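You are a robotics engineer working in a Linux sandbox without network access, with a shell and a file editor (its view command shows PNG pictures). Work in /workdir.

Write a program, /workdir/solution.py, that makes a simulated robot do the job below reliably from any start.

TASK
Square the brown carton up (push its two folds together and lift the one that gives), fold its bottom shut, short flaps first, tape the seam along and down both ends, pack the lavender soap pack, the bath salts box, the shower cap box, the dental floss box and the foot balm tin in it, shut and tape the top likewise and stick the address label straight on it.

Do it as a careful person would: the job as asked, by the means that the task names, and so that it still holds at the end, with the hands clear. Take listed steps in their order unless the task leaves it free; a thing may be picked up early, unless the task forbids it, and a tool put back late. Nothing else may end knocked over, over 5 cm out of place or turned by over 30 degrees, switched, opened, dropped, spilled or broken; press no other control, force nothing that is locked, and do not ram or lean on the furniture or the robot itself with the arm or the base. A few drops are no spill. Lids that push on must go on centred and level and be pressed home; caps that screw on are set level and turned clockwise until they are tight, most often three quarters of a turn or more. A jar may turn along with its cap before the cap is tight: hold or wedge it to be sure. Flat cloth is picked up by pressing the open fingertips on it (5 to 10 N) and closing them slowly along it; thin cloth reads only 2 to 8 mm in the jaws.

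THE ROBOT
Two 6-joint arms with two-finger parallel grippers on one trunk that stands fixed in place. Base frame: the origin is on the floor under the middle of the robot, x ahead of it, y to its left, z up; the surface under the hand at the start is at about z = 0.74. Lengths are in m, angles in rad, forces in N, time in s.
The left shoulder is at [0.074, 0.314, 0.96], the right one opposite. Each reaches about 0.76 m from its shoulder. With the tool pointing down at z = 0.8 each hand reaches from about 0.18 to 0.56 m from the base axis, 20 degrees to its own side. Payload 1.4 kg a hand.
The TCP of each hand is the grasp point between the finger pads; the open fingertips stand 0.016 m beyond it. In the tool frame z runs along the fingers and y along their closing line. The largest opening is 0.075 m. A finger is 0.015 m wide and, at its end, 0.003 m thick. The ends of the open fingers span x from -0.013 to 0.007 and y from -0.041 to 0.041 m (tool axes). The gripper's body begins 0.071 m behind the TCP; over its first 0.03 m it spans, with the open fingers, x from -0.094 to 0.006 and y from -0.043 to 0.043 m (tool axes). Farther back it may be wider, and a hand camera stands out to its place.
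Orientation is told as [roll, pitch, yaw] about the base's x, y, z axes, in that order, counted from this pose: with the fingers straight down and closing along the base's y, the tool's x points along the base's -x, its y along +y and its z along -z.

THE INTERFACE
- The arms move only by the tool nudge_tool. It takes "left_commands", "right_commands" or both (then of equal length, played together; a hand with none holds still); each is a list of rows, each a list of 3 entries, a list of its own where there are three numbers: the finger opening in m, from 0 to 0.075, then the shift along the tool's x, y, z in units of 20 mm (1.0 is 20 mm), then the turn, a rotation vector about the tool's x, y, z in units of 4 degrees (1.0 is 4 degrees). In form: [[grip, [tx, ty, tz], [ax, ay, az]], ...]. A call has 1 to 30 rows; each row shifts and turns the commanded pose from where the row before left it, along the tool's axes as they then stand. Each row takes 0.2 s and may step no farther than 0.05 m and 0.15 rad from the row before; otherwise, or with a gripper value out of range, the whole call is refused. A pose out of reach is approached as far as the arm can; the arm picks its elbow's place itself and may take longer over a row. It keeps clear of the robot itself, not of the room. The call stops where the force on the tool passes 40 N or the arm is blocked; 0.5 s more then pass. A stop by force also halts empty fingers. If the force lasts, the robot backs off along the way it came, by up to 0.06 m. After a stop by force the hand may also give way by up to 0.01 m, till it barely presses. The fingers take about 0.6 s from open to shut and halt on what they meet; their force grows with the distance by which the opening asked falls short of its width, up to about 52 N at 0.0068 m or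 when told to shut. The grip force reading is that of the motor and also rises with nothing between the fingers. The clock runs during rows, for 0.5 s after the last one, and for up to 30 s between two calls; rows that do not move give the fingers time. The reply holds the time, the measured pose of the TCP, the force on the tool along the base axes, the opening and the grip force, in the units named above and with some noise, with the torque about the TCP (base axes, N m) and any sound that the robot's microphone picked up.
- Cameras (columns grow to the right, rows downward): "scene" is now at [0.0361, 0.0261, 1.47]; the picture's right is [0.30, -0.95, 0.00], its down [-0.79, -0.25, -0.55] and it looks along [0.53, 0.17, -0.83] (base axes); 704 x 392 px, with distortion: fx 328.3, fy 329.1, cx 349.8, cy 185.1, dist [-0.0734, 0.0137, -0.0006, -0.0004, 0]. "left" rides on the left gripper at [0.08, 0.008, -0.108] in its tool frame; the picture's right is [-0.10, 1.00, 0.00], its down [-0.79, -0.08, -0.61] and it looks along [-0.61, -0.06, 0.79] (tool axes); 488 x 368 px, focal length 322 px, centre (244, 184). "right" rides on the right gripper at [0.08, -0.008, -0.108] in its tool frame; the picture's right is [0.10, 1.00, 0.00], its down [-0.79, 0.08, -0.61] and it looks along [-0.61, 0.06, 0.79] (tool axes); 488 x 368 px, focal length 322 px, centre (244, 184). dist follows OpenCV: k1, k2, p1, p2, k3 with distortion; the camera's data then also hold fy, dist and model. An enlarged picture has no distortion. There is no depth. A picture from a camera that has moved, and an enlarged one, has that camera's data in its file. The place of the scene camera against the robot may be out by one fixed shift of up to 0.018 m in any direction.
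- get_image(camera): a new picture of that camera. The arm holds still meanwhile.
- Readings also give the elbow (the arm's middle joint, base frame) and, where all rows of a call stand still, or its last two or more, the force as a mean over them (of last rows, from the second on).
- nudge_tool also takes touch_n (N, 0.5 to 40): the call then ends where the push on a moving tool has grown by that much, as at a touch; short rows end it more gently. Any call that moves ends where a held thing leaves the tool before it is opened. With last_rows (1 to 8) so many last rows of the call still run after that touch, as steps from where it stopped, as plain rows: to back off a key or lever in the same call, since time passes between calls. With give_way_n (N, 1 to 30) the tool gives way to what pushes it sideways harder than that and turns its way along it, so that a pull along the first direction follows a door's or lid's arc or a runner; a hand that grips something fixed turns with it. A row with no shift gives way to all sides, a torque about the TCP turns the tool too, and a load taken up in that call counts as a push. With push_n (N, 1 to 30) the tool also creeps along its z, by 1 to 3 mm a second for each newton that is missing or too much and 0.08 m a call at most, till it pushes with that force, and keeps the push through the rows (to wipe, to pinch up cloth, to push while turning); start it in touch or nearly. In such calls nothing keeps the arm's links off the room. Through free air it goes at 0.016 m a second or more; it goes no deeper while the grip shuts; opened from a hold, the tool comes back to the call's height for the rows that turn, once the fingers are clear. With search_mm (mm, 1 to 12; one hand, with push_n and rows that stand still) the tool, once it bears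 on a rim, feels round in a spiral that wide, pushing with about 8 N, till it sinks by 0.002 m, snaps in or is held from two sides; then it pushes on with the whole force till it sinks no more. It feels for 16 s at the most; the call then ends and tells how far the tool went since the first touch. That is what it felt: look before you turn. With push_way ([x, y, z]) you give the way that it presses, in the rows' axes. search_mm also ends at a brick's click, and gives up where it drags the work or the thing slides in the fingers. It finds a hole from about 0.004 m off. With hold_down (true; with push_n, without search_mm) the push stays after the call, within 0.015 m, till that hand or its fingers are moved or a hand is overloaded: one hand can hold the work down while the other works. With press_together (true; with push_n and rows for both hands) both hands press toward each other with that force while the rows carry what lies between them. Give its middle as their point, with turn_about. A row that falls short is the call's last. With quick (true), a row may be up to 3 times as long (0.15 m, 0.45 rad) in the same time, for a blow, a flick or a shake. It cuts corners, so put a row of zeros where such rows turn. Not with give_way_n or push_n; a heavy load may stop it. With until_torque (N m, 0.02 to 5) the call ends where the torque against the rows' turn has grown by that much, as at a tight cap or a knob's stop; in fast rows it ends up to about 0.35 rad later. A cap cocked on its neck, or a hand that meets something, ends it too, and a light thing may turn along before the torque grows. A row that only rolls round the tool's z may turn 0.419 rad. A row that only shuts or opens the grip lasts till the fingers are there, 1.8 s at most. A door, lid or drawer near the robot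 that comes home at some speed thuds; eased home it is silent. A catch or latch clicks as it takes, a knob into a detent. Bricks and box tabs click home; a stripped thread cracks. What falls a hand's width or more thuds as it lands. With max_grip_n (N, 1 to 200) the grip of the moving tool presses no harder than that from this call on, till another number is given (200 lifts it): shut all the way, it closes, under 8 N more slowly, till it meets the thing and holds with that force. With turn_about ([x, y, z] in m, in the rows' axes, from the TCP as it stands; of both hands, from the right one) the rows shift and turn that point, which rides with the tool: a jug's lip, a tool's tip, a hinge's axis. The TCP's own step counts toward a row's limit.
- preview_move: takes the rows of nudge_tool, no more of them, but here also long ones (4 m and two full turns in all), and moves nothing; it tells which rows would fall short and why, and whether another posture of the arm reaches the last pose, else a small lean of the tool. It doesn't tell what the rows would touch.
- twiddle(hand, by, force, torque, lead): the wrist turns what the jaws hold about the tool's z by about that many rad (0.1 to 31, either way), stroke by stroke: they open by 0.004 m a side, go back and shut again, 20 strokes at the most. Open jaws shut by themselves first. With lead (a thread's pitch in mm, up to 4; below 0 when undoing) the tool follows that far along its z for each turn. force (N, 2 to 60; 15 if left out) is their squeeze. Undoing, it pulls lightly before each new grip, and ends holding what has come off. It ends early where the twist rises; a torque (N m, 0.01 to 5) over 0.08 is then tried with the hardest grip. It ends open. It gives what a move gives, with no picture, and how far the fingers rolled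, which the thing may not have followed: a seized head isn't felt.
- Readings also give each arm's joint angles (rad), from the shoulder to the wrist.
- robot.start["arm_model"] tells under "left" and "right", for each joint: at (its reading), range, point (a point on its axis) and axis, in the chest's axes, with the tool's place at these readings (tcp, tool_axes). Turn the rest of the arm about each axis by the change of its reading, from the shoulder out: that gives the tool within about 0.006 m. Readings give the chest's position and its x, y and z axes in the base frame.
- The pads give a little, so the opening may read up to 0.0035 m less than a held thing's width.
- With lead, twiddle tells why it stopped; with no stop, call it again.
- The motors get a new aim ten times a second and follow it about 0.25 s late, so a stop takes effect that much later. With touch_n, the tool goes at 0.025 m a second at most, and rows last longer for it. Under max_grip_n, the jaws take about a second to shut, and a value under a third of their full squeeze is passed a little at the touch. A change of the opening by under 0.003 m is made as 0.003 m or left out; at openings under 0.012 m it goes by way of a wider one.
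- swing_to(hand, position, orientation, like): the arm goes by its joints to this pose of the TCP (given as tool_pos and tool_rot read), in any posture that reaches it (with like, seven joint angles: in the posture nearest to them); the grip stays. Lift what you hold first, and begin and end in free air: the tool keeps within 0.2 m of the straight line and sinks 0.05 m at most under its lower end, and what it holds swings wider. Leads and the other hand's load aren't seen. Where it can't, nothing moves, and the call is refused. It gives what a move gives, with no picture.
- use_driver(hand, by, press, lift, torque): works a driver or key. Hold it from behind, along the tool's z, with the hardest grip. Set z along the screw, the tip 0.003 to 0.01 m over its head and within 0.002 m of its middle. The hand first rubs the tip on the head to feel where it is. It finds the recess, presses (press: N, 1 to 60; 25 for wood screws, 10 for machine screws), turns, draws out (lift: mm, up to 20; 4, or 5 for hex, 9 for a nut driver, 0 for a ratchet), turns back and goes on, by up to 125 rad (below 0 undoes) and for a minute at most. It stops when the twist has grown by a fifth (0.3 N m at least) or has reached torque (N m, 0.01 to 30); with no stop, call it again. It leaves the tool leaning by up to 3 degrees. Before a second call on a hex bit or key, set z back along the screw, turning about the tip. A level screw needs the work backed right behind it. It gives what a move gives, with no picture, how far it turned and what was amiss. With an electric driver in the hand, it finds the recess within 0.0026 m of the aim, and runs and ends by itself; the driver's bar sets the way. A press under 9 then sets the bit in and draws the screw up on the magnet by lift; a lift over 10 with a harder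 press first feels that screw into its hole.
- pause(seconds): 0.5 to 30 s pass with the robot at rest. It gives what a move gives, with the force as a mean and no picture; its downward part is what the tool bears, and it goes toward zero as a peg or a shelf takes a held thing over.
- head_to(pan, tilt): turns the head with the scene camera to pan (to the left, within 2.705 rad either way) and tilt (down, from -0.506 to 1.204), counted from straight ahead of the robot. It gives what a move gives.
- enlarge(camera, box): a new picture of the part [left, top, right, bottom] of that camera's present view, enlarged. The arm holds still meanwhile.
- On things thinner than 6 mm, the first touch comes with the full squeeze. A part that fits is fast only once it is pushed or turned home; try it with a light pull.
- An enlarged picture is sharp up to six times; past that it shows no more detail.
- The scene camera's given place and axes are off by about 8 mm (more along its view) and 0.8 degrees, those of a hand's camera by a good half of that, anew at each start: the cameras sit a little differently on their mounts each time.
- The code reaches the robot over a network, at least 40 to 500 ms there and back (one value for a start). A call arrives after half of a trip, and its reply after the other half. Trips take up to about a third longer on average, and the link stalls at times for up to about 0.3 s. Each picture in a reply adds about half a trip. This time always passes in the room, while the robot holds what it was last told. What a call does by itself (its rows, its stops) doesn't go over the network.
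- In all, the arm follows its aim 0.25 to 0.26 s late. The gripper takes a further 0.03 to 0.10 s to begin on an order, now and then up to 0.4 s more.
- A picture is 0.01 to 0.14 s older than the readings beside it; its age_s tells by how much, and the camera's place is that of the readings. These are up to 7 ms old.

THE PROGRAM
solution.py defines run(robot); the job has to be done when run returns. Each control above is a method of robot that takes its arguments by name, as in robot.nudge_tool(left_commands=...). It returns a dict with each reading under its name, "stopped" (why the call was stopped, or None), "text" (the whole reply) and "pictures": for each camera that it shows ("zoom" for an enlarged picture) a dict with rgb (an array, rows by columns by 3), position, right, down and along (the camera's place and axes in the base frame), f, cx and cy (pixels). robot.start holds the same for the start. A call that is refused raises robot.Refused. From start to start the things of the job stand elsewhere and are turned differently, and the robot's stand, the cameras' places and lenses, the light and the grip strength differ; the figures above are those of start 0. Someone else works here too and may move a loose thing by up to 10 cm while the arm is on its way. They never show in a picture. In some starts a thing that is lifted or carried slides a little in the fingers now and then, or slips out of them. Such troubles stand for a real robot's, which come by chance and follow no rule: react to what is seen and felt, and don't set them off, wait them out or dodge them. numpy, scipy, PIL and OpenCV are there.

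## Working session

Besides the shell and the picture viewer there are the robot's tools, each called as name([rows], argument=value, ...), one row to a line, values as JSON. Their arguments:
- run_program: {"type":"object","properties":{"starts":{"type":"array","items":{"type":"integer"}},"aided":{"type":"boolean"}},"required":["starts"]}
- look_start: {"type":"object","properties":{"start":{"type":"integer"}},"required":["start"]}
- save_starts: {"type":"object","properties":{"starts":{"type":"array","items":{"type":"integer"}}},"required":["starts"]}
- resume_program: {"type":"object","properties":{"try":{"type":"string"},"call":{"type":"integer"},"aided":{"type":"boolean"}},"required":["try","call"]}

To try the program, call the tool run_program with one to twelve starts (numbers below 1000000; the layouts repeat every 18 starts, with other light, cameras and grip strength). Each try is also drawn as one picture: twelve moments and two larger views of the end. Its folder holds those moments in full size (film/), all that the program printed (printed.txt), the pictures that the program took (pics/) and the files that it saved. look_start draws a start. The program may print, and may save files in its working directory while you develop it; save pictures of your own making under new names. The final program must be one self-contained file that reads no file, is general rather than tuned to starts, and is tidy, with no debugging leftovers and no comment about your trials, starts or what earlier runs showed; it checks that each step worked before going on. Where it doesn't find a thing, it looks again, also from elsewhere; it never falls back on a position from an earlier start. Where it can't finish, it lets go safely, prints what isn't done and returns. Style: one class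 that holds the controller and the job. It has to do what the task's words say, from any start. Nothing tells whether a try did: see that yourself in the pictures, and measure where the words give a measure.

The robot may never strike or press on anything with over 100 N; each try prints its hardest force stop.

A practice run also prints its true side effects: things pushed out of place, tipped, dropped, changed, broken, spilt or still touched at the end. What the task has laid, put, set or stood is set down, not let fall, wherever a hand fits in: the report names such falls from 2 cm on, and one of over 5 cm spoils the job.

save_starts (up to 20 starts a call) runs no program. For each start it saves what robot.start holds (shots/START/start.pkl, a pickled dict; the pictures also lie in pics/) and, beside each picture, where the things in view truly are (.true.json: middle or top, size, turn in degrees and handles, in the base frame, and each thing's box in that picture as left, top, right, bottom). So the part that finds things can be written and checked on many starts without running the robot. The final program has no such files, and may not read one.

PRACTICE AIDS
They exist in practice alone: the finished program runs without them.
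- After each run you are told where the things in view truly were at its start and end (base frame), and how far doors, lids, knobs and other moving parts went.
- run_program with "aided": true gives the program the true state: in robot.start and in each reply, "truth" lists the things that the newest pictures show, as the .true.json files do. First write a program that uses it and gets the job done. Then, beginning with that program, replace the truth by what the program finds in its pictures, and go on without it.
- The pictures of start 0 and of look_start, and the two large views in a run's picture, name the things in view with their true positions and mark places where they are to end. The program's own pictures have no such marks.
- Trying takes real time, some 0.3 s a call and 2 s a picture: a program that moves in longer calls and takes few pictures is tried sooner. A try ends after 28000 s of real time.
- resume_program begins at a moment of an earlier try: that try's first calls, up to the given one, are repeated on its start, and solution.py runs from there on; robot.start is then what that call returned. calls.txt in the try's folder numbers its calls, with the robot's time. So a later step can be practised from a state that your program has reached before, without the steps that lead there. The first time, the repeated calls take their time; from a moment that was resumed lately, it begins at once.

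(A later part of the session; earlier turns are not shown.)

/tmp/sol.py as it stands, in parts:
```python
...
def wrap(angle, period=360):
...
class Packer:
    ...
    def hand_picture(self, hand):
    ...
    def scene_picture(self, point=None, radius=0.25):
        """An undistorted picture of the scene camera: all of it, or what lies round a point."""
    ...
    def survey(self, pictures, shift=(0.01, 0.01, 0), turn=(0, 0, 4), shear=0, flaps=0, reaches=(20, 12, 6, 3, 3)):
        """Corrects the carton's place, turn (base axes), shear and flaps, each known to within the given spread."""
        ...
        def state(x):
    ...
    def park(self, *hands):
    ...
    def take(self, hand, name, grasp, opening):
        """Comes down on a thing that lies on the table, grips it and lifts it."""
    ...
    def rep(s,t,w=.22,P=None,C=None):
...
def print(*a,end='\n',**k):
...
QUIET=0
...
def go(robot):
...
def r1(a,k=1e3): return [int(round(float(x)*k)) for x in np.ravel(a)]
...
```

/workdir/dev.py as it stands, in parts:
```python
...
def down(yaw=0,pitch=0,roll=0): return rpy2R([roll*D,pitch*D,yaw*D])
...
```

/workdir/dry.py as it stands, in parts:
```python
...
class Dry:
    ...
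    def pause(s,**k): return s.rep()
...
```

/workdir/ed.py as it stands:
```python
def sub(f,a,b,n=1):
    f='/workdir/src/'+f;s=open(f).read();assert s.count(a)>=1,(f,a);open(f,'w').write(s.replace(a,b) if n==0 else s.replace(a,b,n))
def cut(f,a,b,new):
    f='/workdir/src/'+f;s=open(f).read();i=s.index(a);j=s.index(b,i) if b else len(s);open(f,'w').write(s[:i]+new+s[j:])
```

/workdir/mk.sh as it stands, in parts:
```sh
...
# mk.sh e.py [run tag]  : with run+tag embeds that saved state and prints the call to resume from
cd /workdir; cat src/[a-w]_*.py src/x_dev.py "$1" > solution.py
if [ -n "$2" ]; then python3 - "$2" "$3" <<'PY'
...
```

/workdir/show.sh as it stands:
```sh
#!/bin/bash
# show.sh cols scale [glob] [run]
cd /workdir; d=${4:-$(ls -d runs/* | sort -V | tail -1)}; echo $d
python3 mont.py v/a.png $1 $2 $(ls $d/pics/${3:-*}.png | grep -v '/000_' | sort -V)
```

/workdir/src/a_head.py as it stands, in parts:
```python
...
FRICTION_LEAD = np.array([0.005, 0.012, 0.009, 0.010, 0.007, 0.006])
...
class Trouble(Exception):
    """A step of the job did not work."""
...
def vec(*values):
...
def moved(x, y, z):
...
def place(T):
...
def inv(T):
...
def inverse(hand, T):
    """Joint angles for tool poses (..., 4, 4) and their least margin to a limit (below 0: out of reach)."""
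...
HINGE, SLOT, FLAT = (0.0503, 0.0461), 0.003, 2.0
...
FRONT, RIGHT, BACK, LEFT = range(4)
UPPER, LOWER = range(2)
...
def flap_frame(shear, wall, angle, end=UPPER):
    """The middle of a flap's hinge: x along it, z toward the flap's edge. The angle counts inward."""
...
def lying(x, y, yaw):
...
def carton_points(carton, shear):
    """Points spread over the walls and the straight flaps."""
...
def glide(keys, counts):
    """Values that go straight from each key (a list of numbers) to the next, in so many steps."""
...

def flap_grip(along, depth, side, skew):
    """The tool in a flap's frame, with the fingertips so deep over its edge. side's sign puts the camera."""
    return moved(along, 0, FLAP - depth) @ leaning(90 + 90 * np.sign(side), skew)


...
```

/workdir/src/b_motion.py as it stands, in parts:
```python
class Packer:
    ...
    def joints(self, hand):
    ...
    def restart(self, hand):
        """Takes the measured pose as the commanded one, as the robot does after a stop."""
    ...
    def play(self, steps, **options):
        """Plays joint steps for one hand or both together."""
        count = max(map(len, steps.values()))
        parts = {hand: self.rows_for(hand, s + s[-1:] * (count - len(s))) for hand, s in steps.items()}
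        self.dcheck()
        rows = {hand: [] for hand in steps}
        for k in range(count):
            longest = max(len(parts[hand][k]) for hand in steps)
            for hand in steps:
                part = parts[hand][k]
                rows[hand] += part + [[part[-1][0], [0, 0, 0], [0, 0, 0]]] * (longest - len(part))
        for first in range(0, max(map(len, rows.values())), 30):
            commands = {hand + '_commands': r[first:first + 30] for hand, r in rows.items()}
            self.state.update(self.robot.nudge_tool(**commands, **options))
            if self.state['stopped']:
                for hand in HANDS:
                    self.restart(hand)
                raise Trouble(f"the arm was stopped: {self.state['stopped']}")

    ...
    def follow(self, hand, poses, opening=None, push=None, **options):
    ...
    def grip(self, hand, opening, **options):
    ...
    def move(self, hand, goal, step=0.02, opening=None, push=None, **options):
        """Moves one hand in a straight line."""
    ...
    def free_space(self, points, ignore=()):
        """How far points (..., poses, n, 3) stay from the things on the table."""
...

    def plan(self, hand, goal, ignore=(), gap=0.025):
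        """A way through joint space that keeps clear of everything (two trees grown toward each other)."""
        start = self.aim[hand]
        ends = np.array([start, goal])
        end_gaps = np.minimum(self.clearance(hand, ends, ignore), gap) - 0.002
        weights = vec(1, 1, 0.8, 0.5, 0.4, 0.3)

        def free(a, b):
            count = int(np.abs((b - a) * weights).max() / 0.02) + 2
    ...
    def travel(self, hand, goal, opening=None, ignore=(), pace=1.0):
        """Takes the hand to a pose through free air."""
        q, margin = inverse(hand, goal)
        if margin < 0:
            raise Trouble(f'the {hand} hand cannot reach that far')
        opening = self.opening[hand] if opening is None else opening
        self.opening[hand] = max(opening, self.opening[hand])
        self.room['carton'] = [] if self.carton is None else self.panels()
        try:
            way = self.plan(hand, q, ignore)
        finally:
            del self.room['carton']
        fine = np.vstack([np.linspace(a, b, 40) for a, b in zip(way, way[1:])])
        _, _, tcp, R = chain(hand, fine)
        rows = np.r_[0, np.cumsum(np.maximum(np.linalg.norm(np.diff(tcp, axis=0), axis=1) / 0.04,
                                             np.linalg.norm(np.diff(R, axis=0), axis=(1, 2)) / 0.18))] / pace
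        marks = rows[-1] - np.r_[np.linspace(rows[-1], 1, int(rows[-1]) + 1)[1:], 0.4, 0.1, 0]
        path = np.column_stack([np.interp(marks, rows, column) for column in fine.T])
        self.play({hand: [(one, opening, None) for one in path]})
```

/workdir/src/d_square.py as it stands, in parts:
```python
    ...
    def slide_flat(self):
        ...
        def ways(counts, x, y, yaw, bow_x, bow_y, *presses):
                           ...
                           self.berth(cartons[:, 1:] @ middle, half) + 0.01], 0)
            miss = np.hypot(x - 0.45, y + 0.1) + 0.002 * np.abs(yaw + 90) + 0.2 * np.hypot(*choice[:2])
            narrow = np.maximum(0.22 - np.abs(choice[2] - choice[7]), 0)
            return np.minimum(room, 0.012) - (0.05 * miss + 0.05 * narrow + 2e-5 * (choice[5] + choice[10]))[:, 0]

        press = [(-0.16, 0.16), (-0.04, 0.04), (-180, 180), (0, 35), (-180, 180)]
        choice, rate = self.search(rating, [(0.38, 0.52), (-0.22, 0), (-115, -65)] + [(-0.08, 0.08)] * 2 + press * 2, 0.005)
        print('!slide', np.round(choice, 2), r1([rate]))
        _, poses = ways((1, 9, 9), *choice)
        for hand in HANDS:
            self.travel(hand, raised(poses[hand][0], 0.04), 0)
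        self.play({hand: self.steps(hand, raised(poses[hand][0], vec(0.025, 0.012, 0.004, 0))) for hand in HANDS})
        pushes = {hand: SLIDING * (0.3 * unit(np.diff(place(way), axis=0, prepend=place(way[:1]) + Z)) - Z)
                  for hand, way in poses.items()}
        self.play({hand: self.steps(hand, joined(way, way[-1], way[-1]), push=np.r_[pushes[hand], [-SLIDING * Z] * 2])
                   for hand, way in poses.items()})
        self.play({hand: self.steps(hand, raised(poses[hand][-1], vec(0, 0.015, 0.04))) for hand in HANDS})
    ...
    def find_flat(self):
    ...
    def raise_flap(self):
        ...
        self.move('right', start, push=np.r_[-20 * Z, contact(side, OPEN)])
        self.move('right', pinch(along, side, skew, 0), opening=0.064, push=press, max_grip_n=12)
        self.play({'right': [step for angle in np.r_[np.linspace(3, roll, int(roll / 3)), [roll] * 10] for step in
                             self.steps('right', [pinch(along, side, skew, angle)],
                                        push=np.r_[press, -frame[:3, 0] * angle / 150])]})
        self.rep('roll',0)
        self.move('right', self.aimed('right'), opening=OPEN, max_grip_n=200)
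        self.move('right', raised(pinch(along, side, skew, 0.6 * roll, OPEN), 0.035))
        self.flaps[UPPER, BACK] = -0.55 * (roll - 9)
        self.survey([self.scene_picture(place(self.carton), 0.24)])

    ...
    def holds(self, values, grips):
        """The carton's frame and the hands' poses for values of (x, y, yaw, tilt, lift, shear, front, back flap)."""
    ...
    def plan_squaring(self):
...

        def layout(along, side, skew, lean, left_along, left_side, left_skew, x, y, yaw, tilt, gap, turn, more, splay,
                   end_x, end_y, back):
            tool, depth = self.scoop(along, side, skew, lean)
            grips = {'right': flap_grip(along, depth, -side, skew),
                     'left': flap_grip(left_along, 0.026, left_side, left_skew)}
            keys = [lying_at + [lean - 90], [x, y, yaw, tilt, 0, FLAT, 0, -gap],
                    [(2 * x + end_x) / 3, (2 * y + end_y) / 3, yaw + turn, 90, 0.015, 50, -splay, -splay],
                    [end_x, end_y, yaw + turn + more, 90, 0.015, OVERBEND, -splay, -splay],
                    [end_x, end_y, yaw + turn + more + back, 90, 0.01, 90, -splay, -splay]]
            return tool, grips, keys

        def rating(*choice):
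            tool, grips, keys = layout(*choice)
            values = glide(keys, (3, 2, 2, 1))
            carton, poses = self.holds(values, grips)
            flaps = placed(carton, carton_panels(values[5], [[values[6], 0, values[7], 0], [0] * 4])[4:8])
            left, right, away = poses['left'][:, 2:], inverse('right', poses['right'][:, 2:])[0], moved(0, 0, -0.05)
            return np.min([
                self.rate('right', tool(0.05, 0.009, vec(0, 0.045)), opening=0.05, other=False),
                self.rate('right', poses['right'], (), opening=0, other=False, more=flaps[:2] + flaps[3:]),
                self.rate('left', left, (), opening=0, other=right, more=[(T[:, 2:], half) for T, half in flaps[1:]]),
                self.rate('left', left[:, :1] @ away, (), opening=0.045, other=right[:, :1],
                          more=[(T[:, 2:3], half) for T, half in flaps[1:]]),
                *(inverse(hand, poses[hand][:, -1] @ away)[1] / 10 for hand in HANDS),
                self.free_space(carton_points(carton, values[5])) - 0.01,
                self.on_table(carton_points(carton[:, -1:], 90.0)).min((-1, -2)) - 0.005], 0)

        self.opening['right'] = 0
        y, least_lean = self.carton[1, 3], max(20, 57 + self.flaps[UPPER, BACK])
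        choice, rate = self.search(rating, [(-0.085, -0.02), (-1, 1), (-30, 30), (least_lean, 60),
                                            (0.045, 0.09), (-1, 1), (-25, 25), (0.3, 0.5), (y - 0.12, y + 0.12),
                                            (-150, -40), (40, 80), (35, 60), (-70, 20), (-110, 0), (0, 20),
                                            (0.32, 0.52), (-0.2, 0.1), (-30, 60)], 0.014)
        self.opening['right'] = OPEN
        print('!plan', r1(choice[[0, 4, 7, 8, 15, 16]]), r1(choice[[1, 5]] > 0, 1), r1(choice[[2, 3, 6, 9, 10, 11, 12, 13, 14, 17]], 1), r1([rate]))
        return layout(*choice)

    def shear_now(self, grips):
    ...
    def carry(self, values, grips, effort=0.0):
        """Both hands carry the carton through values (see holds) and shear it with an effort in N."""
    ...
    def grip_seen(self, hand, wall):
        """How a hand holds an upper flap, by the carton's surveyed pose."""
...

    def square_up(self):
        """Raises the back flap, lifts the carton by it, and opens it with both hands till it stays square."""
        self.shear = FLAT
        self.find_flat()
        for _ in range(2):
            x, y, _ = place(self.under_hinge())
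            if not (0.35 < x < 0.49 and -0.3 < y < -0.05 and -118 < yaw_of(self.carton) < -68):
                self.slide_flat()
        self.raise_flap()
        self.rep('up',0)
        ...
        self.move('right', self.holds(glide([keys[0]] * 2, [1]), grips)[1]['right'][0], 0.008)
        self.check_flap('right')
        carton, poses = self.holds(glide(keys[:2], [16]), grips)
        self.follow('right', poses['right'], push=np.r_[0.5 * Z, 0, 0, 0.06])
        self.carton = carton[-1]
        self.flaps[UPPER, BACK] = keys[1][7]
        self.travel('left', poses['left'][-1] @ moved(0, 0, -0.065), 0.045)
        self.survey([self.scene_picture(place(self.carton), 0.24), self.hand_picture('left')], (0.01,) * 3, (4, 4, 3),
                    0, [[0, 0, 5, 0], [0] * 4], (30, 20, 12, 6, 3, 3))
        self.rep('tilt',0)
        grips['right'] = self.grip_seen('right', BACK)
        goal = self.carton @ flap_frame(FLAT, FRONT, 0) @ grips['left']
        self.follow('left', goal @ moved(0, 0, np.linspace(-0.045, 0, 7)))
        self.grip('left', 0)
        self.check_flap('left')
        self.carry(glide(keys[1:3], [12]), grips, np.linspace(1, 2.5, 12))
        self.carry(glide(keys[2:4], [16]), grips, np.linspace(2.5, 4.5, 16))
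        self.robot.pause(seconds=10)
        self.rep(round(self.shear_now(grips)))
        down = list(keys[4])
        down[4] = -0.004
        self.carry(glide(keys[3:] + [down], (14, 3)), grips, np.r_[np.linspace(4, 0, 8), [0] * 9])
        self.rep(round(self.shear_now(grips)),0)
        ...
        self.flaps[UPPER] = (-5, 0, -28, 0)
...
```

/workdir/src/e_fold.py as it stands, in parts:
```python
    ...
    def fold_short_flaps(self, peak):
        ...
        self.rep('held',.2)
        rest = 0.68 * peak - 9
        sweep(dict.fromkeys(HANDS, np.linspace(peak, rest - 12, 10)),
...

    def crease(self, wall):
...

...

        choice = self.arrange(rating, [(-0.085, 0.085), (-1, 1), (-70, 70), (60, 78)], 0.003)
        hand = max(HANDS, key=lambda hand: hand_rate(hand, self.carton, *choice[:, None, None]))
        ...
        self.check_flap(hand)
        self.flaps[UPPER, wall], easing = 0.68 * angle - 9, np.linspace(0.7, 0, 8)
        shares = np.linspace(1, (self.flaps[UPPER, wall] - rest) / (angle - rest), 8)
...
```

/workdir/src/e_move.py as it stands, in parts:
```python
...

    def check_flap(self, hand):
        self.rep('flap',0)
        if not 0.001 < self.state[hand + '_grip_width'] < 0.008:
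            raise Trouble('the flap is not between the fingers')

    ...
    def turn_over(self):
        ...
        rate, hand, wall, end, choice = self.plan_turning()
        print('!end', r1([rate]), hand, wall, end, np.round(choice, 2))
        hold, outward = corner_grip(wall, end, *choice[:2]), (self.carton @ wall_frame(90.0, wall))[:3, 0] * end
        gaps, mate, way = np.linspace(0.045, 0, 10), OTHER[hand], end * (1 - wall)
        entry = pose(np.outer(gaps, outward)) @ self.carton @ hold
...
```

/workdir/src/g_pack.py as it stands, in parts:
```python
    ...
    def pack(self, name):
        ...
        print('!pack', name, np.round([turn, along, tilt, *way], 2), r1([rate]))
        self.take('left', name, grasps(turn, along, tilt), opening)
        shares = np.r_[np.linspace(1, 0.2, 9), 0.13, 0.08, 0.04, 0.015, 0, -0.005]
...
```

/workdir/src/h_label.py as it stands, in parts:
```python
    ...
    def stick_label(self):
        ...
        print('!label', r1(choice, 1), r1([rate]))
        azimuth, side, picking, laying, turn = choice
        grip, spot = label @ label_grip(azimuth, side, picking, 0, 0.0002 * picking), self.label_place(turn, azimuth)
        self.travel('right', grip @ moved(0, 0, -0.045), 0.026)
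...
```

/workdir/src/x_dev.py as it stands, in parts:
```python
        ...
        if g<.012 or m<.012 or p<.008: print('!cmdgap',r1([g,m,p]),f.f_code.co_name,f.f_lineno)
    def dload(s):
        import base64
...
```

```bash
cd /workdir && sed -n '/^# 1/,$p' runs/086_start0/log.txt | cut -c1-220; cat /tmp/dryall.txt | cut -c1-300;  python3 mont.py v/a.png 4 .5 $(ls runs/086_start0/pics/*.png | sort -V | tail -12)
```

```text
# 1 laying the tape gun ready t=69 cpu=5
!park [451, -428] 37 [29]
found gun r [466, -363, 12] [-10, -5, 2] 22
found gun s [451, -428, 36] [-10, -3, -1] 6

# 2 squaring the carton up t=90 cpu=5
found carton s [501, -53, -107] [-8, -6, 1] 10
!survey [501, -52, 746] [-108, 2] [0, 0, 0, 0, 0, 0, 0, 0] [99] front [524, 19, 742]
!pinch [47] [0, 30, 56, 115]
roll l[-363,253,391]F[0,0,0]w75.0 r[124,28,76]F[0,14,0]w67.6 BBF=-54 C[532,23,746]y-108t2 
!survey [500, -52, 746] [-109, 2] [0, 0, -26, 0, 0, 0, 0, 0] [103] front [525, 19, 742]
up l[-359,253,395]F[0,0,0]w75.0 r[119,58,87]F[-1,-1,1]w74.7 BBF=-25.8 
!plan [-74, 75, 354, -27, 458, -45] [1, 1] [25, 31, 25, -145, 74, 58, -3, -58, 20, 53] [24]
flap l[-359,253,395]F[0,0,0]w75.0 r[142,52,66]F[1,3,1]w2.8 BBF=-52.9 
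!survey [349, -21, 864] [-144, 2] [0, 0, -58, 0, 0, 0, 0, 0] [40, 15] front [407, 27, 863]
tilt l[25,5,157]F[0,0,0]w45.0 r[145,51,75]F[-1,-1,0]w2.8 BBF=-25.5 C[400,52,866]y-143t106 
!grip right [-70, -4, 24] [-1, 27]
flap l[-2,-5,99]F[0,0,-1]w0.0 r[145,50,75]F[-1,-1,0]w2.8 BBF=-25.5 C[399,52,866]y-143t106 
? step 2 the flap is not between the fingers square_up:1352 check_flap:1507
found carton s [363, -67, 24] [7, -7, -180] 27
!survey [357, -73, 746] [22, 2] [0, 0, -58, 0, 0, 0, 0, 0] [38] front [287, -101, 742]
!slide [  0.52  -0.09 -80.02   0.08   0.01  -0.14  -0.01 -70.55  20.29   0.92   0.12   0.03  -2.23  22.28 -25.32] [-14]
found carton s [355, -66, 23] [-4, -6, 179] 26
!survey [352, -64, 746] [24, 2] [0, 0, -58, 0, 0, 0, 0, 0] [47] front [283, -94, 742]
!slide [  0.52  -0.1  -79.2    0.08   0.01  -0.13   0.04 -66.85  25.59  29.6    0.1    0.04  36.43  11.61  71.34] [-15]
!cmdgap [172, 174, -4] travel 817
!cmdgap [36, 827, -4] travel 817
!cmdgap [52, 827, 6] slide_flat 1194
found carton s [339, -58, 20] [-20, 2, 176] 41
!survey [352, -63, 746] [23, 2] [0, 0, -58, 0, 0, 0, 0, 0] [102] front [283, -93, 742]
!pinch [36] [-1, 15, 60, 120]
roll l[-182,256,-261]F[-30,74,12]w0.0 r[115,49,-131]F[-26,62,-21]w62.9 C[428,-30,755]y-156t178 
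!survey [352, -64, 746] [24, 2] [0, 0, -28, 0, 0, 0, 0, 0] [76] front [284, -94, 742]
up l[-179,256,-263]F[-30,74,11]w0.0 r[122,104,-24]F[-8,27,-23]w74.7 BBF=-7.1 C[428,-30,755]y-156t178 
!plan [-79, 74, 309, -179, 365, 100] [0, 1] [10, 30, 9, -130, 56, 45, -1, -109, 18, 58] [-27]
? step 2 the right hand cannot reach that far square_up:1334 travel:803
1 calls 416 cpu 85 drags 9 gaps 7 
2 calls 520 cpu 106 drags 9 gaps 10 ? step 6 there is no free way for the left arm tape:1811 park:1145 travel:808 plan:797 ? step 11 the left hand cannot reach that far pack:1902 travel:803 
4 calls 8 cpu 0 drags 0 gaps 2 ? step 1 the right hand cannot reach that far <lambda>:2035 move_gun:1713 take:1671 travel:803 ? step 1 the right hand cannot reach that far <lambda>:2035 move_gun:1713 take:1671 travel:803 
3 calls 396 cpu 82 drags 9 gaps 5 ? step 17 the right hand cannot reach that far stick_label:1962 travel:803 ? step 17 the right hand cannot reach that far stick_label:1962 travel:803 
5 calls 411 cpu 79 drags 8 gaps 3 
8 calls 416 cpu 85 drags 8 gaps 1 
```

View /workdir/v/a.png

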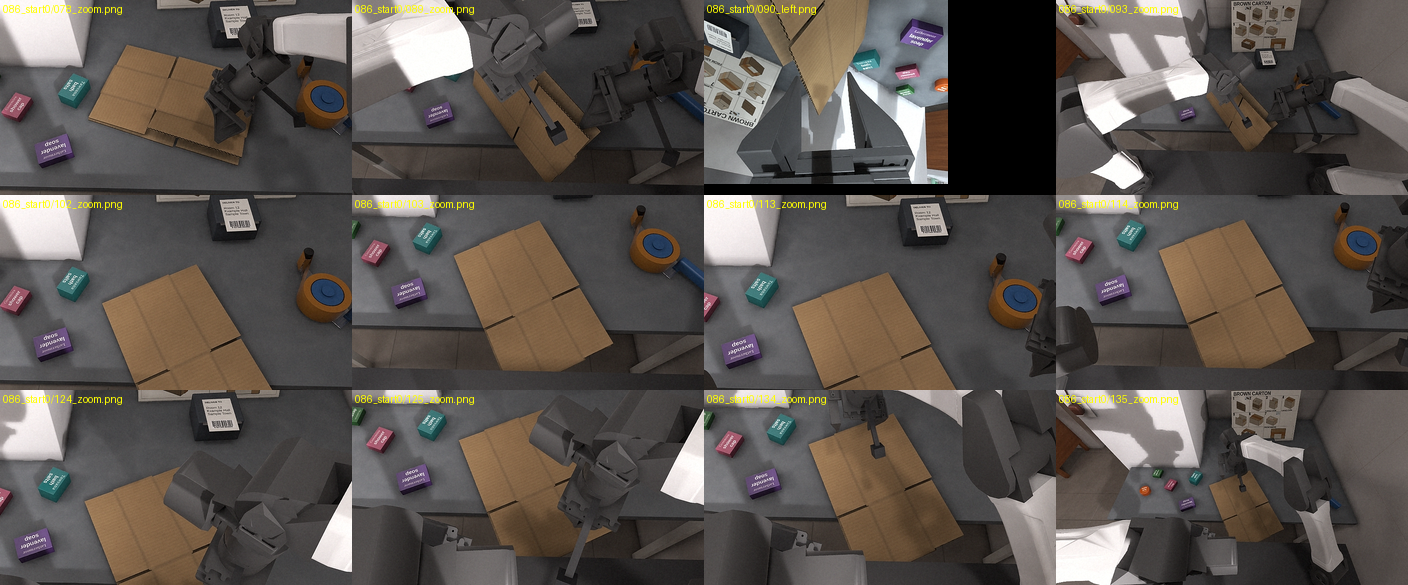

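```bash
cd /workdir && python3 - <<'E'
import sys;sys.path.insert(0,'/workdir')
from ed import *
sub('a_head.py','def flap_grip(','''def rest_after(peak):
    """The angle that a flap keeps after it was bent to a peak."""
    return 0.68 * peak - 9.5


def flap_grip(''')
sub('e_fold.py','rest = 0.68 * peak - 9','rest = rest_after(peak)')
sub('e_fold.py','= 0.68 * angle - 9,','= rest_after(angle),')
sub('d_square.py','-0.55 * (roll - 9)','-rest_after(roll - 3)')
sub('d_square.py','yaw, tilt, gap, turn','yaw, tilt, peak, turn')
sub('d_square.py','''[lying_at + [lean - 90], [x, y, yaw, tilt, 0, FLAT, 0, -gap],
''','''[lying_at + [lean - 90], lying_at + [-peak], lying_at + [-rest_after(peak)],
                    [x, y, yaw, tilt, 0, FLAT, 0, -rest_after(peak)],
''')
sub('d_square.py','values = glide(keys, (3, 2, 2, 1))','values = glide(keys, (1, 1, 3, 2, 2, 1))')
sub('d_square.py',"left, right, away = poses['left'][:, 2:], inverse('right', poses['right'][:, 2:])[0]","left, right, away = poses['left'][:, 4:], inverse('right', poses['right'][:, 4:])[0]")
sub('d_square.py','(T[:, 2:], half)','(T[:, 4:], half)')
sub('d_square.py','(T[:, 2:3], half)','(T[:, 4:5], half)')
sub('d_square.py','''                self.free_space(carton_points(carton, values[5])) - 0.01,''','''                self.free_space(carton_points(carton[:, 2:], values[5][:, 2:])) - 0.01,''')
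sub('d_square.py','(40, 80), (35, 60), (-70, 20)','(40, 70), (70, 90), (-70, 20)')
sub('d_square.py','''        return layout(*choice)
''','''        self.demand(rate, 'square the carton up')
        return layout(*choice)
''')
sub('d_square.py','''        _, poses = ways((1, 9, 9), *choice)''','''        self.demand(rate + 0.01, 'slide the carton')
        _, poses = ways((1, 9, 9), *choice)''')
cut('d_square.py','''        self.check_flap('right')''','''        self.robot.pause(seconds=10)''','''        self.check_flap('right')
        _, poses = self.holds(glide(keys[:3], (6, 6)), grips)
        hinge, shares = place(inv(grips['right']) @ moved(grips['right'][0, 3], 0, 0)), vec(5, 7, 9, 10, 10, 10, 8, 6, 4, 2, 1, 0)
        pushes = np.array([np.r_[-0.8 * share * Z, hinge, -0.04 * share * self.carton[:3, 0]] for share in shares])
        self.follow('right', poses['right'][:6], push=pushes[:6])
        self.robot.pause(seconds=4)
        self.rep('bent',0.24)
        self.follow('right', poses['right'][6:], push=pushes[6:])
        carton, poses = self.holds(glide(keys[2:4], [16]), grips)
        self.follow('right', poses['right'], push=np.r_[0.5 * Z, 0, 0, 0.06])
        self.carton, self.flaps[UPPER, BACK] = carton[-1], keys[3][7]
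        try:
            self.join_in(grips)
        except Trouble:
            self.park('left')
            self.follow('right', poses['right'][::-1], push=np.r_[0.5 * Z, 0, 0, 0.06])
            self.carton = lying(*keys[0][:3])
            raise
        self.carry(glide(keys[3:5], [12]), grips, np.linspace(1, 2.5, 12))
        self.carry(glide(keys[4:6], [16]), grips, np.linspace(2.5, 4.5, 16))
''')
sub('d_square.py','''        down = list(keys[4])
        down[4] = -0.004
        self.carry(glide(keys[3:] + [down]''','''        down = keys[6][:4] + [-0.004] + keys[6][5:]
        self.carry(glide(keys[5:] + [down]''')
sub('d_square.py','''    def square_up(self):''','''    def join_in(self, grips):
        """The left hand takes the front flap of the carton that the right one holds up."""
        def goal():
            return self.carton @ flap_frame(FLAT, FRONT, 0) @ grips['left']

        self.travel('left', goal() @ moved(0, 0, -0.065), 0.045)
        for _ in range(3):
            pictures = [self.scene_picture(place(self.carton), 0.24), self.hand_picture('left')]
            share = self.survey(pictures, (0.01,) * 3, (4, 4, 3), 0, [[0, 0, 5, 0], [0] * 4], (30, 20, 12, 6, 3, 3))
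            self.rep('tilt',0)
            if share > 0.4:
                grips['right'] = self.grip_seen('right', BACK)
                self.follow('left', goal() @ moved(0, 0, np.linspace(-0.045, 0, 7)))
                self.grip('left', 0)
                if self.has_flap('left'):
                    return
                self.grip('left', 0.045)
                self.move('left', goal() @ moved(0, 0, -0.065), 0.012)
        raise Trouble('the left hand does not get the front flap')

    def square_up(self):''')
sub('d_square.py','''        self.shear = FLAT
        self.find_flat()''','''        self.shear, self.flaps = FLAT, np.zeros((2, 4))
        self.find_flat()''')
sub('e_move.py','''    def check_flap(self, hand):
        self.rep('flap',0)
        if not 0.001 < self.state[hand + '_grip_width'] < 0.008:
''','''    def has_flap(self, hand):
        self.rep('flap',0)
        return 0.001 < self.state[hand + '_grip_width'] < 0.008

    def check_flap(self, hand):
        if not self.has_flap(hand):
''')
sub('b_motion.py','''    def plan(self, hand''','''    def demand(self, rate, purpose):
        if rate < -0.006:
            raise Trouble(f'there is no room to {purpose}')

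    def plan(self, hand''')
sub('b_motion.py','''        self.play({hand: [(one, opening, None) for one in path]})
''','''        self.play({hand: [(one, opening, None) for one in path]})
        if np.abs((self.joints(hand) - q) / FRICTION_LEAD).max() > 9:
            print('?desync', hand, r1(self.joints(hand) - q))
            self.state.update(self.robot.swing_to(hand=hand, position=self.state[hand + '_tool_pos'],
                                                  orientation=self.state[hand + '_tool_rot']))
            self.restart(hand)
            raise Trouble(f'the {hand} arm has not followed its command')
        print('~', r1((self.joints(hand) - q) / FRICTION_LEAD, 1), end='') if np.abs((self.joints(hand) - q) / FRICTION_LEAD).max() > 2.5 else 0
''')
sub('e_move.py','''        print('!end', r1([rate]), hand, wall, end, np.round(choice, 2))
''','''        print('!end', r1([rate]), hand, wall, end, np.round(choice, 2))
        self.demand(rate, 'turn the carton over')
''')
sub('g_pack.py','''        self.take('left',''','''        self.demand(rate, f'pack the {name}')
        self.take('left',''')
sub('h_label.py','''        azimuth, side, picking, laying, turn = choice
''','''        self.demand(rate, 'stick the label on')
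        azimuth, side, picking, laying, turn = choice
''')
E
cat /tmp/dryall.txt | cut -c1-300 | tail -n +7
```

```text
9 calls 399 cpu 92 drags 8 gaps 4 ? step 17 the right hand cannot reach that far stick_label:1962 travel:803 ? step 17 the right hand cannot reach that far stick_label:1962 travel:803 
```

```bash
cd /workdir && cat > e.py <<'E'
TRIES=1;QUIET=2
def run(robot): s=go(robot)
E
./mk.sh e.py 086 s2
```

```text
/workdir/runs/086_start0 90.2 ['54 90.2 s pause']
```

resume_program(try="086_start0", call=54, aided=true)

```text
start 0: the program ran to its end; ended at 563 s after 219 calls; force stops 0; side effects: none; picture: runs/087_start0/film.png
truly, at the start (base frame, m): lavender soap pack middle [0.359, 0.228, 0.754], turned 113.0 degrees; brown carton inside top [0.49, 0.038, 0.818], turned -108.0 degrees; bath salts box middle [0.518, 0.205, 0.759], turned 156.0 degrees; shower cap box middle [0.473, 0.339, 0.751], turned -20.0 degrees; dental floss box middle [0.552, 0.435, 0.75], turned 173.0 degrees; foot balm tin middle [0.433, 0.469, 0.752], turned 113.0 degrees; brown carton back bottom flap middle [0.401, -0.091, 0.751], turned to 0.0 degrees (shut 90.0, open 0.0); brown carton front bottom flap middle [0.447, 0.051, 0.742], turned to 0.0 degrees (shut 90.0, open 0.0); brown carton back wall middle [0.486, -0.119, 0.751], turned to 178.0 degrees (shut 90.0, open 0.0); brown carton left bottom flap middle [0.462, 0.084, 0.748], turned to 0.0 degrees (shut 90.0, open 0.0); brown carton left wall middle [0.543, 0.057, 0.748], turned to 2.0 degrees (shut 90.0, open 0.0); brown carton back top flap middle [0.57, -0.146, 0.751], turned to 0.0 degrees (shut 90.0, open 0.0); wall lamp plug middle [0.598, 0.612, 1.122], turned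 -90.0 degrees; brown carton front top flap middle [0.616, -0.004, 0.742], turned to 0.0 degrees (shut 90.0, open 0.0); blue tape gun middle [0.476, -0.358, 0.769], turned 10.0 degrees; brown carton left top flap middle [0.624, 0.031, 0.748], turned to 0.0 degrees (shut 90.0, open 0.0)
truly, at the end (base frame, m): brown carton middle [0.481, -0.156, 0.866], turned -29.0 degrees; lavender soap pack middle [0.359, 0.228, 0.754], turned 113.0 degrees; brown carton inside top [0.518, -0.088, 0.911], turned -29.0 degrees; bath salts box middle [0.518, 0.205, 0.759], turned 156.0 degrees; shower cap box middle [0.473, 0.339, 0.751], turned -20.0 degrees; dental floss box middle [0.552, 0.435, 0.75], turned 173.0 degrees; foot balm tin middle [0.433, 0.469, 0.752], turned 113.0 degrees; address label middle [0.709, -0.209, 0.815], turned -85.0 degrees; blue tape gun middle [0.466, -0.423, 0.769], turned 35.0 degrees; brown carton front bottom flap middle [0.499, -0.122, 0.917], turned to 90.4 degrees (shut 90.0, open 0.0); wall lamp plug middle [0.598, 0.612, 1.122], turned -90.0 degrees; brown carton front top flap middle [0.481, -0.155, 0.778], turned to 1.4 degrees (shut 90.0, open 0.0); brown carton left bottom flap middle [0.455, -0.056, 0.908], turned to 97.6 degrees (shut 90.0, open 0.0); brown carton left wall middle [0.422, -0.036, 0.866], turned to 87.6 degrees (shut 90.0, open 0.0); brown carton right bottom flap middle [0.586, -0.124, 0.912], turned to 91.1 degrees (shut 90.0, open 0.0)
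truly, parts that move: brown carton back bottom flap turns from 90 (shut) to 0 (open) degrees: 0 at the start, -73.6 to 90.4 on the way, 90.3 at the end; brown carton front bottom flap turns from 90 (shut) to 0 (open) degrees: 0 at the start, -9.2 to 90.5 on the way, 90.4 at the end; brown carton back wall turns from 90 (shut) to 0 (open) degrees: 178 at the start, 45 to 178 on the way, 92.4 at the end; brown carton left bottom flap turns from 90 (shut) to 0 (open) degrees: 0 at the start, -3 to 162.3 on the way, 97.6 at the end; brown carton left wall turns from 90 (shut) to 0 (open) degrees: 2 at the start, 2 to 135 on the way, 87.6 at the end; brown carton back top flap turns from 90 (shut) to 0 (open) degrees: 0 at the start, 0 to 0.8 on the way, 0.8 at the end; brown carton front top flap turns from 90 (shut) to 0 (open) degrees: 0 at the start, -0.2 to 1.4 on the way, 1.4 at the end; brown carton left top flap turns from 90 (shut) to 0 (open) degrees: 0 at the start, -1.1 to 0 on the way, -0.9 at the end
? step 6 the carton is not where it should be tape:1859 look_over:1170
```

```bash
cd /workdir && cat > lg.sh <<'E'
#!/bin/bash
# lg.sh RUN [from-step [to-step]] : log
f=$(ls -d /workdir/runs/$1* | head -1)/log.txt; sed -n "/^# ${2:-1} /,/^# ${3:-99} /p" $f | sed 's/0, 0, 0, 0\]/]/; s/ front \[.*//; s/, /,/g; s/  */ /g' | grep -v '^$' | cut -c1-${W:-200}
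E
chmod +x lg.sh; W=700 ./lg.sh 087 2; ./show.sh 4 .5 '[12]*' >/dev/null; python3 mont.py v/a.png 4 .55 $(ls runs/087_start0/pics/*.png | sort -V | tail -8)
```

```text
# 2 squaring the carton up t=91 cpu=0
found carton s [501,-53,-107] [-8,-6,1] 10
!survey [501,-52,746] [-108,2] [0,0,0,0,] [99]
!pinch [46] [1,30,56,115]
roll l[-362,253,391]F[0,-1,0]w75.0 r[122,28,76]F[0,14,0]w67.9 BBF=-54.1 C[532,23,746]y-108t2 
!survey [500,-52,746] [-109,2] [0,0,-27,0,] [102]
up l[-358,253,395]F[0,-1,0]w75.0 r[118,57,86]F[0,0,0]w75.0 BBF=-25.8 C[532,23,742]y-109t0 
!plan [-21,75,428,-38,433,-67] [1,1] [26,45,25,-144,62,75,-15,-29,15,4] [24]
flap l[-358,253,395]F[0,-1,0]w75.0 r[95,39,80]F[0,2,0]w2.8 BBF=-41.6 C[539,22,745]y-109t1 
bent l[-358,253,395]F[0,-1,0]w75.0 r[96,47,64]F[0,7,-2]w2.8 BBF=-73.6 C[539,22,745]y-110t2 
!survey [427,-30,852] [-142,2] [0,0,-43,0,] [76,80]
tilt l[22,5,160]F[0,0,1]w45.0 r[95,42,86]F[-1,-1,-3]w2.8 BBF=-45.1 C[497,8,848]y-144t57 
!grip right [-20,-3,24] [-1,23]
flap l[-1,-1,101]F[0,0,0]w2.5 r[95,42,86]F[-1,-1,-2]w2.8 BBF=-45 C[496,10,847]y-143t57 FBF=3.6 LBF=-3 
138 l[132,-68,96]F[-4,-3,-2]w2.8 r[-36,60,103]F[3,2,-1]w2.8 BBF=-29.3 C[387,-9,867]y175t78 LW=135 RW=135 
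94 l[75,-93,109]F[3,-3,5]w2.5 r[12,87,112]F[0,0,2]w2.8 BBF=-21.3 C[444,12,864]y177t85 FBF=-9.2 LW=93.3 RW=93.3 
!survey [423,-63,866] [173,91] [0,0,-30,0,] [97]
seen l[233,-458,134]F[0,0,0]w39.7 r[127,376,134]F[0,0,0]w39.7 BBF=-32.1 C[439,17,866]y173t90 
# 3 folding the short flaps of the bottom t=173 cpu=4
!here [60.123 21.657 52. 28.578] [-295]
!there [ 0.423 -0.063 88.019 63.021 23.113 56.844 20.847] [11]
!drag [76,22,77,66] right 0 [0,432,-69,421,-61] [1,45,96]
flap l[233,-458,134]F[0,0,1]w39.7 r[0,-78,99]F[0,0,0]w2.5 BBF=-32.2 C[439,17,866]y173t90 
!survey [419,-66,866] [-92,85] [-1,0,-29,0,] [99]
seen l[-480,-189,134]F[0,0,0]w39.7 r[359,-156,134]F[0,0,0]w23.6 BBF=-32.2 C[350,-55,866]y-92t90 RW=85.4 
!here [58.184 16.539 55.102 23.98 ] [12]
[25,27] l[-92,-2,94]F[-5,-1,2]w61.7 r[91,0,91]F[4,0,1]w61.7 BBF=-32.3 C[350,-59,866]y-87t90 LBF=25.4 LW=84.8 RBF=24.6 RW=84.8 
[49,55] l[-74,-2,79]F[-6,-1,5]w61.7 r[71,0,75]F[3,0,2]w61.7 BBF=-32.3 C[350,-59,866]y-87t90 LBF=51.5 LW=84.6 RBF=55.9 RW=84.6 
[84,83] l[-57,-1,53]F[-1,0,4]w61.7 r[53,-2,55]F[0,0,1]w61.7 BBF=-33.3 C[351,-63,866]y-88t90 RBF=85.8 
[120,110] l[-60,-4,19]F[1,0,3]w61.7 r[52,0,27]F[-1,0,3]w61.7 BBF=-33.3 C[351,-63,866]y-88t90 LBF=124.2 RBF=111.3 
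[150,137] l[-81,-3,-7]F[2,-1,3]w61.7 r[66,-1,3]F[-2,0,2]w61.7 C[351,-63,866]y-88t90 LBF=155.8 RBF=136.2 
[150,150] l[-83,-3,-13]F[3,0,0]w61.7 r[76,-2,-8]F[-3,0,-1]w61.7 C[351,-63,866]y-88t90 LBF=161.8 RBF=150.5 
held l[-83,-3,-13]F[3,0,0]w61.7 r[76,-2,-8]F[-3,0,-1]w61.7 C[351,-63,866]y-88t90 LBF=162.3 RBF=151.5 
!survey [420,-68,866] [-89,88] [-2,93,-30,93,] [99]
seen l[-492,-159,136]F[0,0,2]w61.7 r[347,-177,133]F[0,0,0]w61.7 C[351,-63,866]y-89t90 RBF=98.7 
# 4 folding the front flap of the bottom t=244 cpu=10
!here [-0.078 -0.909 68.739 75.854] [5]
flap l[-82,-79,100]F[-2,-1,1]w2.5 r[347,-177,133]F[0,0,0]w61.7 BBF=-33.3 C[351,-63,866]y-89t90 LBF=98.4 RBF=97.9 
flap l[-83,-30,60]F[-1,-1,8]w2.5 r[347,-177,133]F[0,0,-1]w61.7 BBF=-33.3 C[353,-64,866]y-88t90 FBF=75.5 LBF=98.4 
!survey [422,-67,866] [-88,88] [41,93,-29,93,] [99]
seen l[-493,-154,134]F[0,0,1]w23.6 r[346,-184,133]F[0,0,-1]w61.7 C[353,-63,866]y-88t90 FBF=42.2 
# 5 folding the back flap of the bottom t=274 cpu=11
!here [ 0.066 0.692 -68.776 71.175] [-15]
!there [ 0.409 -0.066 -159.074 -0.085 -0.947 66.922 76.432] [4]
!drag [76,-466,74,-208] left 0 [18,437,-61,411,-67] [-1,60,107]
~ [-1,0,-3,2,1,0]flap l[13,-47,85]F[-1,-1,1]w2.5 r[346,-184,133]F[0,0,-1]w61.7 BBF=-33.3 C[354,-64,866]y-88t90 FBF=42.5 LBF=98.4 
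!survey [412,-64,866] [19,88] [40,93,-32,93,] [92]
seen l[6,514,135]F[0,0,2]w23.6 r[-270,-282,133]F[0,0,-1]w61.7 BBF=-33.3 C[444,-135,866]y19t90 FBF=40.3 LBF=98.3 
!here [ 0.085 0.728 61.943 76.787] [-6]
!there [ 0.425 -0.071 99.025 -0.085 -0.736 66.388 76.309] [4]
!drag [77,75,75,74] left 0 [11,434,-65,423,-71] [-1,65,-100]
flap l[11,-44,90]F[2,-1,0]w2.5 r[-271,-281,133]F[0,0,-1]w61.7 BBF=-33.3 C[444,-134,867]y19t90 FBF=40 LBF=98.3 
!survey [430,-65,866] [-82,87] [39,93,-31,93,] [99]
seen l[-506,-105,134]F[0,0,2]w23.6 r[323,-231,133]F[0,0,-1]w61.7 C[362,-70,866]y-82t90 FBF=40.2 
!here [ 0.03 0.846 64.068 60.483] [-17]
!there [ 0.452 -0.035 -109.867 -0.085 -0.379 70. 76.263] [4]
!drag [56,-106,-146,-796] left 0 [14,433,-54,452,-36] [0,57,115]
flap l[9,-47,90]F[0,0,0]w2.5 r[323,-231,133]F[0,0,-1]w61.7 BBF=-33.3 C[362,-70,866]y-82t90 FBF=39 LBF=98.3 
!survey [451,-35,866] [33,88] [38,93,-33,93,] [95]
seen l[78,493,134]F[0,0,1]w23.6 r[-378,-213,133]F[0,0,-1]w61.7 BBF=-33.3 C[499,-98,866]y33t90 FBF=38.6 LBF=98.2 
!here [ 0.085 1. 70. 73.117] [1]
!there [ 0.448 -0.046 102.029 -0.081 -0.457 70. 76.206] [4]
flap l[77,493,134]F[0,0,0]w23.6 r[-83,100,90]F[0,0,0]w2.8 BBF=-30.2 C[499,-97,866]y33t90 FBF=38.6 LBF=98.2 
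flap l[77,493,134]F[0,0,0]w23.6 r[-85,31,60]F[-2,0,9]w2.8 BBF=73.5 C[500,-98,866]y33t90 FBF=38.6 LBF=98.2 
!survey [452,-35,866] [33,88] [39,93,38,93,] [100]
seen l[75,494,134]F[0,0,0]w23.6 r[-378,-215,133]F[0,0,0]w23.6 C[500,-98,866]y33t90 FBF=38.6 LBF=98.2 
# 6 taping the bottom t=384 cpu=30
!here [ 85. 85.12 0.035 84.99 34.895 32.802 -0.065 0. -0.038 -0. 180. 0. -131.697] [-298]
!there [ 0.481 -0.157 -45.885 102.328 89.193 0.034 88.128 17.621 29.492 -0.06 42.303 -0.085 0.055 -57.765 49.096 148.622] [8]
!drag [75,-715,70,75] right 2 [-7,459,-104,480,-154] [1,20,-79]
flap l[75,494,134]F[0,0,0]w23.6 r[10,48,89]F[0,0,0]w2.8 BBF=37.4 C[498,-94,867]y33t90 FBF=38.6 LBF=98.2 
!survey [480,-155,866] [-46,87] [37,93,38,93,] [97]
seen l[-574,235,134]F[0,0,0]w23.6 r[31,-349,134]F[0,0,0]w23.6 BBF=38.8 C[432,-204,866]y-46t90 FBF=38.6 LBF=98.2 
!here [ 91.863 94.887 0.044 87.998 26.621 18.668 -0.06 34.268 -0.072 0.053 -48.011 53.873 80.042] [10]
found gun r [446,-434,35] [-15,-9,-2] 57
!cmdgap [271,-2,136] travel 826
~ [0,2,-5,1,0,1]!survey [481,-154,866] [-46,87] [90,93,90,93,] [100,18]
shut l[-71,-3,50]F[-2,0,18]w34.7 r[185,-260,-43]F[0,0,0]w22.0 C[433,-202,866]y-45t90 LBF=98.1 
[ 135 -2 -57 t 5 3 5 ][ 131 2 -50 t 7 4 9 ][ 130 1 -50 t 6 3 10 ][ 129 1 -49 t 4 2 10 ][ 128 1 -50 t 3 2 9 ][ 126 0 -50 t 2 1 9 ][ 126 -1 -44 t 2 1 9 rip][ 126 -2 -36 t 1 2 10 ][ 126 -2 -28 t 1 3 11 rip][ 127 -1 -21 t 1 4 13 ][ 128 0 -14 t 1 5 12 ][ 128 0 -13 t 0 4 11 ][ 128 0 -9 t 0 5 12 ][ 128 0 -2 t 0 5 12 ][ 128 1 1 t 0 4 11 ][ 125 2 9 t 0 4 11 ][ 122 3 13 t 0 3 7 rip][ 121 0 15 t 0 1 7 ][ 93 4 23 t 0 1 7 rip][ 88 1 23 t 27 -1 6 ][ 89 1 22 t 27 -2 4 ][ 89 1 22 t 25 -3 3 ][ 90 1 21 t 20 -3 2 ][ 86 1 21 t 13 -4 2 ][ 76 2 22 t 5 -4 1 ][ 59 4 22 t -2 -6 1 rip]hold l[-73,53,66]F[-3,1,21]w48.4 r[74,21,255]F[1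,2,6]w21.7 C[431,-203,866]y-45t90 LBF=98.1 
[ 34 -1 22 t -9 -8 1 rip][ 23 -1 22 t -10 -7 1 ][ 12 0 22 t -11 -7 0 rip][ -4 0 22 t -12 -7 0 ][ -16 -3 21 t -10 -7 0 rip][ -25 -3 21 t -8 -5 0 ][ -35 -3 19 t -7 -3 0 rip][ -45 -2 18 t -7 -2 0 ][ -59 -2 17 t -8 0 0 rip][ -69 -2 16 t -7 1 0 ][ -82 -1 15 t -7 2 0 rip][ -86 0 16 t -6 3 0 ][ -89 1 16 t -5 3 0 rip][ -95 1 16 t -5 3 0 ][ -99 0 16 t -4 2 0 ][ -101 0 16 t -4 2 0 ][ -106 0 17 t -4 2 0 ][ -110 0 17 t -4 2 0 ][ -113 0 16 t -5 2 0 rip][ -120 1 16 t -5 2 0 ][ -122 1 16 t -4 1 0 ][ -138 2 -2 t -4 1 0 ][ -135 -2 -7 t -3 -1 14 ][ -135 0 -8 t -2 1 15 ][ -134 1 -8 t -2 1 15 rip][ -133 3 -8 t -1 0 14 ][ -132 0 -20 t -1 -2 10 rip][ -132 1 -33 t -1 -2 7 rip][ -133 2 -46 t -1 -2 6 ][ -133 1 -56 t
~ [1,0,0,0,3,0]!survey [461,-159,866] [-41,87] [90,93,90,93,] [13]
seen l[-537,302,135]F[0,0,2]w49.9 r[11,-334,133]F[0,0,-1]w59.8 C[481,-156,866]y-29t90 LBF=97.6 
? step 6 the carton is not where it should be tape:1859 look_over:1170
```

View /workdir/v/a.png

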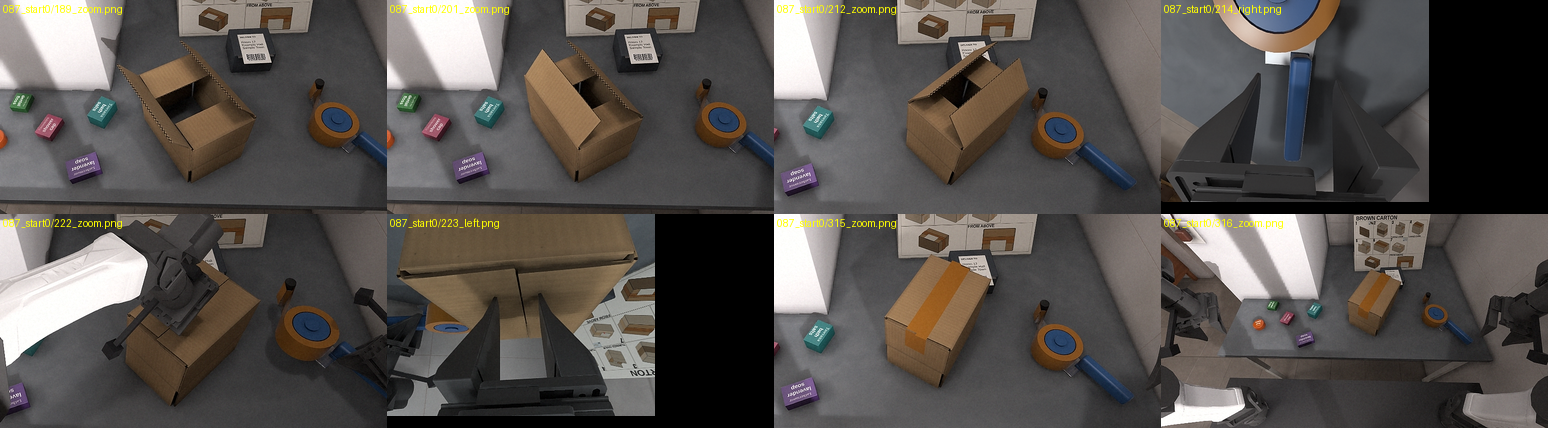

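```bash
cd /workdir && W=2000 ./lg.sh 087 6 | grep -o '\[ -133 1 -56.*'; grep -c . runs/087_start0/calls.txt; ls runs/087_start0/film | tr '\n' ' '; python3 mont.py v/a.png 3 .7 $(ls runs/087_start0/film/*.png | sort -V | tail -5 | head -3)
```

```text
[ -133 1 -56 t 0 -4 6 ][ -134 2 -57 t 0 -4 5 ][ -133 0 -56 t 0 -5 5 ][ -132 -1 -56 t 0 -5 5 ][ -131 -2 -55 t 0 -5 4 ][ -130 -2 -56 t 0 -4 3 ][ -130 0 -52 t 0 -3 3 snap][ -131 4 -53 t 0 -3 0 ][ -130 2 -54 t 0 -5 -2 ][ -132 1 -56 t 0 -6 -4 ][ -135 0 -60 t 0 -7 -5 ][ -141 -8 -69 t 0 -7 -3 ][ -151 -5 -59 t 0 -2 4 ]cut l[-73,53,67]F[-3,1,21]w48.4 r[-243,23,248]F[0,1,0]w21.7 C[432,-204,867]y-45t90 LBF=98.1 
273
00_0s.png 01_30s.png 02_60s.png 03_86s.png 04_115s.png 05_145s.png 06_183s.png 07_229s.png 08_292s.png 09_383s.png 10_475s.png 11_563s.png 
```

```bash
cd /workdir && python3 - <<'E'
import sys;sys.path.insert(0,'/workdir')
from ed import *
sub('b_motion.py','''            if self.state['stopped']:''','''            self.dwatch()
            if self.state['stopped']:''')
sub('x_dev.py','''    def dload(s):''','''    def dwatch(s):
        W=s.__dict__.setdefault('dw',{});f=sys._getframe(2);names=[]
        while f and f.f_code.co_name not in('work','go','run'):
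            if f.f_code.co_name not in('play','move','follow','<lambda>'): names.append(f'{f.f_code.co_name}:{f.f_lineno}')
            f=f.f_back
        who=' '.join(names[:3]);mine=[c[0] for c in s.carried.values() if c]
        for t in s.state.get('truth',[]):
            n=t['name']
            if 'centre' not in t or 'now' in t or 'inside' in n or 'plug' in n: continue
            v=np.r_[np.array(t['centre'])*1e3,t.get('yaw',0),t.get('tilt',0)];d=v-W.setdefault(n,v);d[3]=wrap(d[3])
            if np.abs(d).max()>3:
                W[n]=v
                busy=any(w.split(':')[0] in('tip_over','carry','drag','slide_flat','square_up') for w in names[:2]) and not who.startswith('travel')
                if any(m in n for m in mine) or busy and ('carton' in n or n in s.packed): continue
                print('MOVED',n,r1(d,1),who)
    def dload(s):''')
sub('e_fold.py','(60, 78)], 0.003)','(60, 78)], 0.003, 360)')
E
./mk.sh e.py 087 s6
```

```text
/workdir/runs/087_start0 384.8 ['166 384.8 s pause']
```

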